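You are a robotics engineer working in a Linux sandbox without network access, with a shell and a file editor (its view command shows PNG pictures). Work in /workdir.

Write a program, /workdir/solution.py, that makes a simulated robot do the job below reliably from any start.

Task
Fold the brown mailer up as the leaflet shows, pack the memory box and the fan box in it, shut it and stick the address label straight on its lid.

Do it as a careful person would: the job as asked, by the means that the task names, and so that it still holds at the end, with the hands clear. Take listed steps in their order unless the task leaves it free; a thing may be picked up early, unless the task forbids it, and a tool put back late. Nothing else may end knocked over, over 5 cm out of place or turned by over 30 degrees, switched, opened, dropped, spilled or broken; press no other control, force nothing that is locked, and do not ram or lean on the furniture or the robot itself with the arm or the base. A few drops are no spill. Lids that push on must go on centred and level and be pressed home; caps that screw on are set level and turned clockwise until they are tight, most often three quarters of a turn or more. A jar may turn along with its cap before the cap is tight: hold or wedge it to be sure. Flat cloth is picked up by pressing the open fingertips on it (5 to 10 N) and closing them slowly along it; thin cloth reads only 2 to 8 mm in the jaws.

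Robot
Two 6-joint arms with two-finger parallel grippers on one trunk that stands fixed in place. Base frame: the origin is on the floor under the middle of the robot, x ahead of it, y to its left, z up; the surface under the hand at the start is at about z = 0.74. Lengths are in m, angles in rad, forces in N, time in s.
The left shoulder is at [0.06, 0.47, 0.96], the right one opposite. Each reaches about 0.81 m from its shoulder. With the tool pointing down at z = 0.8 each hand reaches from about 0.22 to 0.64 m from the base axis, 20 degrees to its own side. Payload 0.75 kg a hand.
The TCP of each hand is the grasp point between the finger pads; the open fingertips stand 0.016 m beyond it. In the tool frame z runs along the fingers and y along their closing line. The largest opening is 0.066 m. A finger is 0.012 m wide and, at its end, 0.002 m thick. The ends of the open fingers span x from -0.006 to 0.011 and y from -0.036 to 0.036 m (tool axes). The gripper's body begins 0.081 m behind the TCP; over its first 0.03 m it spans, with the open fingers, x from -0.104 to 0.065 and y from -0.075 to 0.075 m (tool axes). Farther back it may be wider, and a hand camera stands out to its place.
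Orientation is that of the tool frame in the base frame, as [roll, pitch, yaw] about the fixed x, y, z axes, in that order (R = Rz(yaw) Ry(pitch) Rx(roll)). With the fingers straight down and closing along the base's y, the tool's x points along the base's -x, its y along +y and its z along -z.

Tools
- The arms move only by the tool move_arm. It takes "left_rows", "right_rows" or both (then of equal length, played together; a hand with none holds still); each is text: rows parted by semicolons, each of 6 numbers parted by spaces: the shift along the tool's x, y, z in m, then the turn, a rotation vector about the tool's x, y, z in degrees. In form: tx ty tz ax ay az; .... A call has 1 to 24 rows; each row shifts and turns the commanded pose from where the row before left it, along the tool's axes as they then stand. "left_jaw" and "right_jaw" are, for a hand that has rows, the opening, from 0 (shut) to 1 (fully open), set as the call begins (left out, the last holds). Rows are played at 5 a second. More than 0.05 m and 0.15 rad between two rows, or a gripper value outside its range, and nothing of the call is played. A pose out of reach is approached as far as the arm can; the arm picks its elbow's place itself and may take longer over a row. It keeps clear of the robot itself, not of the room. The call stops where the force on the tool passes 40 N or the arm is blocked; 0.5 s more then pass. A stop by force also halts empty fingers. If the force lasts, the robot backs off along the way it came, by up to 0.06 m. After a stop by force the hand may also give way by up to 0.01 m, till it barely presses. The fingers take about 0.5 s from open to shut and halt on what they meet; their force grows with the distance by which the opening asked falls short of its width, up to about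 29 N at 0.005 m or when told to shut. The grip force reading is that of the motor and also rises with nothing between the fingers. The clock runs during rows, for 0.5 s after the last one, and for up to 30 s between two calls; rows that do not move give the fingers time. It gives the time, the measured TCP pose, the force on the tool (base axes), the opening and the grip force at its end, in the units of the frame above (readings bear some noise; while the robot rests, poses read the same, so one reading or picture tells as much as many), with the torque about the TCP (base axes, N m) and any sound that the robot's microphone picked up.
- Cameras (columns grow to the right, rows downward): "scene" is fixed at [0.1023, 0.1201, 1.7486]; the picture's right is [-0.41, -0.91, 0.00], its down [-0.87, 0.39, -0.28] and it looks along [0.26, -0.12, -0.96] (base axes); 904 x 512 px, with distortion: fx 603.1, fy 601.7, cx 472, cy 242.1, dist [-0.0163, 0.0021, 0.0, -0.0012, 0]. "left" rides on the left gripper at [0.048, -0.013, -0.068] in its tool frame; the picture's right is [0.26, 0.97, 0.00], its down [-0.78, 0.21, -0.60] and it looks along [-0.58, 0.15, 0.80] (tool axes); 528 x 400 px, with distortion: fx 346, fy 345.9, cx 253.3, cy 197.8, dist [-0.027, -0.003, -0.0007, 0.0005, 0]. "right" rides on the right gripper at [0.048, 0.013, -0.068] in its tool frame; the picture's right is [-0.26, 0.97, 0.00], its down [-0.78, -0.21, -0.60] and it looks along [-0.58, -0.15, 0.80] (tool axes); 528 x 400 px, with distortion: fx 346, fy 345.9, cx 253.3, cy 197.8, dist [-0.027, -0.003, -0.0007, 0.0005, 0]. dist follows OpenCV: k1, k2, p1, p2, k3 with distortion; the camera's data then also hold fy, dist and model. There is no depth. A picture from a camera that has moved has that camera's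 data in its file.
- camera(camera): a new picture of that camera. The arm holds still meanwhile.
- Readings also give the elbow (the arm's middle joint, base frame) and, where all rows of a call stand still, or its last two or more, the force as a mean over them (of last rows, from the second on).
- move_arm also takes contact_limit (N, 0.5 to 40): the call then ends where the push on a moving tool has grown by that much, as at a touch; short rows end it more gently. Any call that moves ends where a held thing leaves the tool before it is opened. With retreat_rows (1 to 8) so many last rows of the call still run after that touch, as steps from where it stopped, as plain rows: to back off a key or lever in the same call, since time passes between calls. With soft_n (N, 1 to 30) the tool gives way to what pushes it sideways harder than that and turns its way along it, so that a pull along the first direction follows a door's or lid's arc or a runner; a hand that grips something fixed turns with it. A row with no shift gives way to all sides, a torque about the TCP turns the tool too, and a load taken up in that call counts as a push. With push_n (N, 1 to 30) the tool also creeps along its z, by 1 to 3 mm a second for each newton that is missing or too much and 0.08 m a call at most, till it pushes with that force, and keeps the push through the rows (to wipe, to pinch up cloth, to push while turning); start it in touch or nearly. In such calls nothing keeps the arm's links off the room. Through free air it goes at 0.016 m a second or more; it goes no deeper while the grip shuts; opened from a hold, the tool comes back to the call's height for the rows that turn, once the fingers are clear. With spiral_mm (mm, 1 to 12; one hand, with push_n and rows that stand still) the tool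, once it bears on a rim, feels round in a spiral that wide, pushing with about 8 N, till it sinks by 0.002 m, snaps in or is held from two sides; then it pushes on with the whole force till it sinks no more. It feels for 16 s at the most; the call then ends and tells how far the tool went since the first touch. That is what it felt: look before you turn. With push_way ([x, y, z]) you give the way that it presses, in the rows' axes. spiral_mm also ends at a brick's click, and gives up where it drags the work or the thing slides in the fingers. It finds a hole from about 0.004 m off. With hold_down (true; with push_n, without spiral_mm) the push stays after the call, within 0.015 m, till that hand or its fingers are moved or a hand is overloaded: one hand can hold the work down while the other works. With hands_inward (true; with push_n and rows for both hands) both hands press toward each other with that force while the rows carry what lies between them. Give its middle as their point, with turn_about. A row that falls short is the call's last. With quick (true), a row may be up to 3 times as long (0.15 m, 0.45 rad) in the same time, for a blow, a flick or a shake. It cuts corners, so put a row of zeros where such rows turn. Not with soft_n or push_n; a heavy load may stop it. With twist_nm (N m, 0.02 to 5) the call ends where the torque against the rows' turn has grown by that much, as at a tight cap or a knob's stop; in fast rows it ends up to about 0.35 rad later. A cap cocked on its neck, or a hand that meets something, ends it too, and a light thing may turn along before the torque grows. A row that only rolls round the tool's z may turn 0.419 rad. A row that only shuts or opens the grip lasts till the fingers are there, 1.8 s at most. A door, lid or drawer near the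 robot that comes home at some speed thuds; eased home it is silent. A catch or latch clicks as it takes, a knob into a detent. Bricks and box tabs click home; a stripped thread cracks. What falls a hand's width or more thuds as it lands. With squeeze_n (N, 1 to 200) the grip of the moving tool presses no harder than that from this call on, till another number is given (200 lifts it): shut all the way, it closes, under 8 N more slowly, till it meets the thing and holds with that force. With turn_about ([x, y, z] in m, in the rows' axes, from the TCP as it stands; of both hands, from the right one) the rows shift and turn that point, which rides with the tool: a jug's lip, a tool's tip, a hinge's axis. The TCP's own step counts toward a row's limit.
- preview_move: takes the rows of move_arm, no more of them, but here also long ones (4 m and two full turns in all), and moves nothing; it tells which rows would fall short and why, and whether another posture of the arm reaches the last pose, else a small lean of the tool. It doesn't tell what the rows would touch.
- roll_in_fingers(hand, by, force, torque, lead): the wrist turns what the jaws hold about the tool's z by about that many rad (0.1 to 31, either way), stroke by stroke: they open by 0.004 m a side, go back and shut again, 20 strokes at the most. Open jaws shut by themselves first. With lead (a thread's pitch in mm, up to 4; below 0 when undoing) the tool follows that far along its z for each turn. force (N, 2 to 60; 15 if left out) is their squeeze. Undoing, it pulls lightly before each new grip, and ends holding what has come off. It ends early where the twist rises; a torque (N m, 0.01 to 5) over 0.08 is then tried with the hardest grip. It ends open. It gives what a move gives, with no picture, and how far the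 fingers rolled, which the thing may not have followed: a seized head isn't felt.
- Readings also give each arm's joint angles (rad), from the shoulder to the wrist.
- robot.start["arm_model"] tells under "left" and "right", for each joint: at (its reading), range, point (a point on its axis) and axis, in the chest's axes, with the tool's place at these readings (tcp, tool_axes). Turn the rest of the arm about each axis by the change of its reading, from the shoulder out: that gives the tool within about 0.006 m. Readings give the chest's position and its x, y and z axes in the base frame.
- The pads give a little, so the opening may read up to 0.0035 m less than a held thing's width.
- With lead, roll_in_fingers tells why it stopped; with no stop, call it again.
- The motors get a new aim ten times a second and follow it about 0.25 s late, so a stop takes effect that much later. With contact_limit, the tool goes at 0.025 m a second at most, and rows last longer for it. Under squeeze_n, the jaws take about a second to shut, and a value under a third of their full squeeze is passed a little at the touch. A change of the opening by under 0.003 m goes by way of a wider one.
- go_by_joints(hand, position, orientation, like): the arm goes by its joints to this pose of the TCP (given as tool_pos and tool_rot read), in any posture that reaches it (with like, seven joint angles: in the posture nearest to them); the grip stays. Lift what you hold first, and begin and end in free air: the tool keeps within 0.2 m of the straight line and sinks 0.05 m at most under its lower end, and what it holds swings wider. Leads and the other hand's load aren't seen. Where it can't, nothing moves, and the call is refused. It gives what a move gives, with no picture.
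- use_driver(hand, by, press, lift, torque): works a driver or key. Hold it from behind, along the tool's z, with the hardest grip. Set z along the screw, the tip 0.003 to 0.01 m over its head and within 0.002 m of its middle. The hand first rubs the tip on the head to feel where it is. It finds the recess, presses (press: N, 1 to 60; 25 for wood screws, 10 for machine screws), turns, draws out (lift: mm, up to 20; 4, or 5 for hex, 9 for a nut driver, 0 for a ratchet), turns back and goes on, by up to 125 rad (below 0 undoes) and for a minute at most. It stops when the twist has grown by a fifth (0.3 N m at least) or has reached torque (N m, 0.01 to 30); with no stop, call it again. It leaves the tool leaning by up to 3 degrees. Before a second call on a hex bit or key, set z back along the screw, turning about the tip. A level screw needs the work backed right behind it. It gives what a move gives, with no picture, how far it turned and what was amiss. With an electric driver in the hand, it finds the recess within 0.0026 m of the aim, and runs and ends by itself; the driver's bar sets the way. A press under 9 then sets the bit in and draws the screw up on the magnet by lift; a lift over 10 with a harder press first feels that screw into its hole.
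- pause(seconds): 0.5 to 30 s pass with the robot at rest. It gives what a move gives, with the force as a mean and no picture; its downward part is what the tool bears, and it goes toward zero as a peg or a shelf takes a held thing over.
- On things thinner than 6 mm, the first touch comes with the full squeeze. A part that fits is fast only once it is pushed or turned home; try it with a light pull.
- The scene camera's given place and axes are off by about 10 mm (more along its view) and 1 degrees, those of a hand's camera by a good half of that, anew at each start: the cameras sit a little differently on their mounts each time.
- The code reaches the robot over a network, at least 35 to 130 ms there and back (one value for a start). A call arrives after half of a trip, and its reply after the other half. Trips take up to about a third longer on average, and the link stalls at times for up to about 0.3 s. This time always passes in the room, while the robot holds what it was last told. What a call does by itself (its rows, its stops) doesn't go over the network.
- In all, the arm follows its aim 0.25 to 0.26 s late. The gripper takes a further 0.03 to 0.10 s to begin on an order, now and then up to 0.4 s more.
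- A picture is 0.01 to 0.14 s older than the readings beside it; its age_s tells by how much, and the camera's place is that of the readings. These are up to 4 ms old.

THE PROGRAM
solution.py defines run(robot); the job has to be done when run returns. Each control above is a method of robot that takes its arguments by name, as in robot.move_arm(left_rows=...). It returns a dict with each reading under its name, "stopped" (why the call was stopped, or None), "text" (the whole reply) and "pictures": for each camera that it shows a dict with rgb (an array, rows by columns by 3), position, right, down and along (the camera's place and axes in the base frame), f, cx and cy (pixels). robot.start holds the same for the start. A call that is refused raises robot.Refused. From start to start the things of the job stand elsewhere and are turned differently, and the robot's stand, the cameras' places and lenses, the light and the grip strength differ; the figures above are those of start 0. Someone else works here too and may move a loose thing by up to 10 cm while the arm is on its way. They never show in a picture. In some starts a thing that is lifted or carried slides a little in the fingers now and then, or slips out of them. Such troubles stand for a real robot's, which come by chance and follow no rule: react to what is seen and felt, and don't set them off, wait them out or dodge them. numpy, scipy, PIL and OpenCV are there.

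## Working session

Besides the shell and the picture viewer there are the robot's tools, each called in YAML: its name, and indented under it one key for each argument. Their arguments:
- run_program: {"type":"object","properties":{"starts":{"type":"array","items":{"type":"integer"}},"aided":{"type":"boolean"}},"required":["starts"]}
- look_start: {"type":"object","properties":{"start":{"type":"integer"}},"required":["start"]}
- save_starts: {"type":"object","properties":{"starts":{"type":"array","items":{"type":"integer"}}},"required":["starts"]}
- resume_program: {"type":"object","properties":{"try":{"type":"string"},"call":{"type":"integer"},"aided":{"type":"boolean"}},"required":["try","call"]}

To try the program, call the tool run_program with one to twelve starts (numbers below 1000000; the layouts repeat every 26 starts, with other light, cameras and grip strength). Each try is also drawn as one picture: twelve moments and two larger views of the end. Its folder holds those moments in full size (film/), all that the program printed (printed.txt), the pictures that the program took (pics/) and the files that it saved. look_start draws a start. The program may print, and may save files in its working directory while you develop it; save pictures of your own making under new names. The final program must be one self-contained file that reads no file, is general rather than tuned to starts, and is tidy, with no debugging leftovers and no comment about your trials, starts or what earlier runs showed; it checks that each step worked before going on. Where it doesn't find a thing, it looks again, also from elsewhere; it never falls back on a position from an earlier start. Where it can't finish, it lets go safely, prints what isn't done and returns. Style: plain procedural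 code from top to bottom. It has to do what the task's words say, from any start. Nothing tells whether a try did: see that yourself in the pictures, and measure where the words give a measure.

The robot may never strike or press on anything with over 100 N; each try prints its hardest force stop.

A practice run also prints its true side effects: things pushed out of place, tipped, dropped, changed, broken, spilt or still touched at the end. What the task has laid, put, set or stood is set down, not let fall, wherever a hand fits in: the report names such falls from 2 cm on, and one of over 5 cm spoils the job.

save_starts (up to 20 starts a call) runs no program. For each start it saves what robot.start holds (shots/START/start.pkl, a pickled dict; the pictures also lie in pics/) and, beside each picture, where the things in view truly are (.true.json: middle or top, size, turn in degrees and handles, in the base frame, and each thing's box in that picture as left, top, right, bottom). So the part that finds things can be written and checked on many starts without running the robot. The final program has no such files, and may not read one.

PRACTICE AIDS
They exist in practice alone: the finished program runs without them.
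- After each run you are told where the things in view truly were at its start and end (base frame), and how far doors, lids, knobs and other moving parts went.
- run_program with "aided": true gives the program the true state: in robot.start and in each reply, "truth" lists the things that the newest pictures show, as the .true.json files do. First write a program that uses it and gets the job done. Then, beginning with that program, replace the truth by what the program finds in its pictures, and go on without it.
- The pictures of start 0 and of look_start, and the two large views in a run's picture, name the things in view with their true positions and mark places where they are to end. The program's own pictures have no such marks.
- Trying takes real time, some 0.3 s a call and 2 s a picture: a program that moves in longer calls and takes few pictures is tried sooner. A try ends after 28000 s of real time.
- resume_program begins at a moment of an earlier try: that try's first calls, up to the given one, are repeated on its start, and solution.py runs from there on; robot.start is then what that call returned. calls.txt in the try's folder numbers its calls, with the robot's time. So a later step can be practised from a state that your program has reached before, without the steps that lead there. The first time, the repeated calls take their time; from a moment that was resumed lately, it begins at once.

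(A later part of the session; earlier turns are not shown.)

View /tmp/a.png

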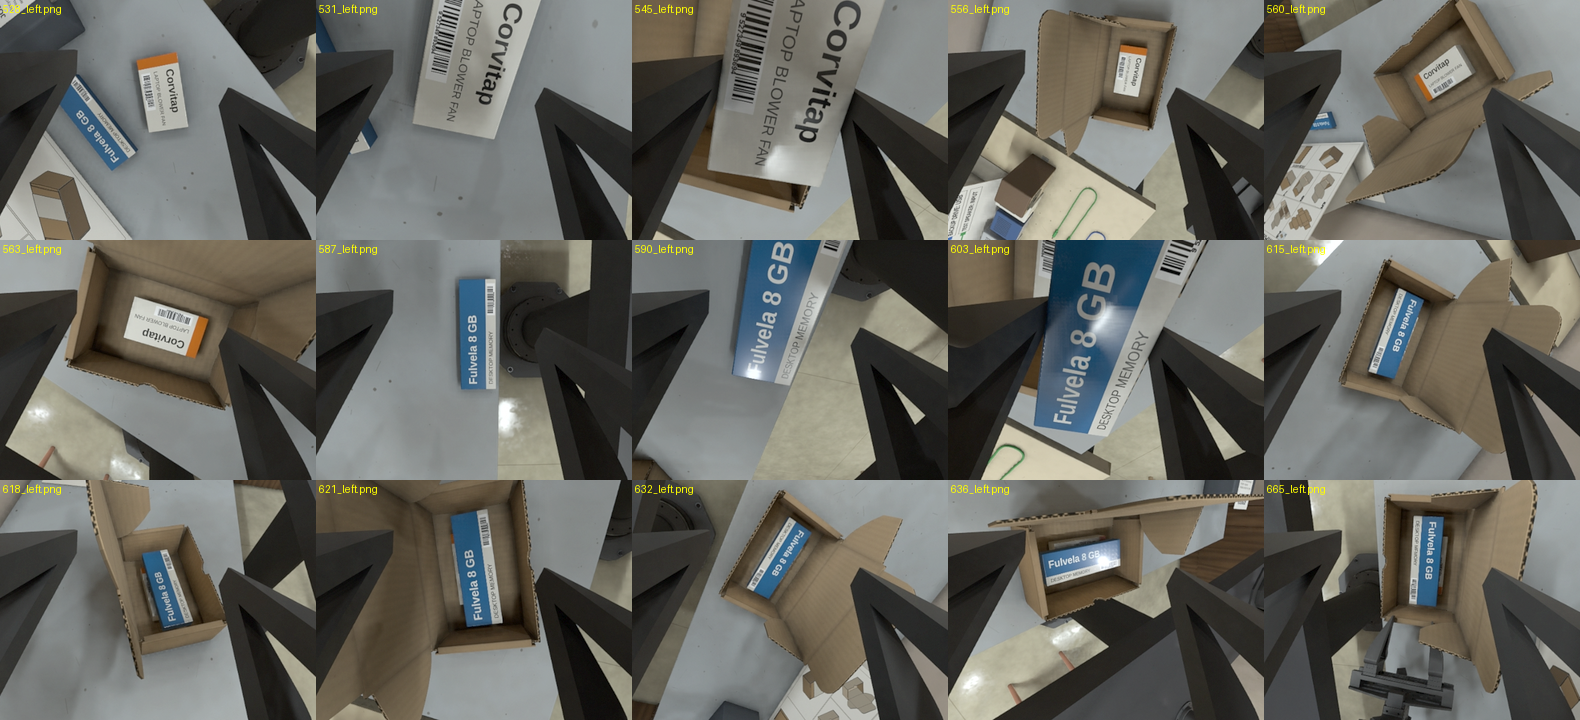

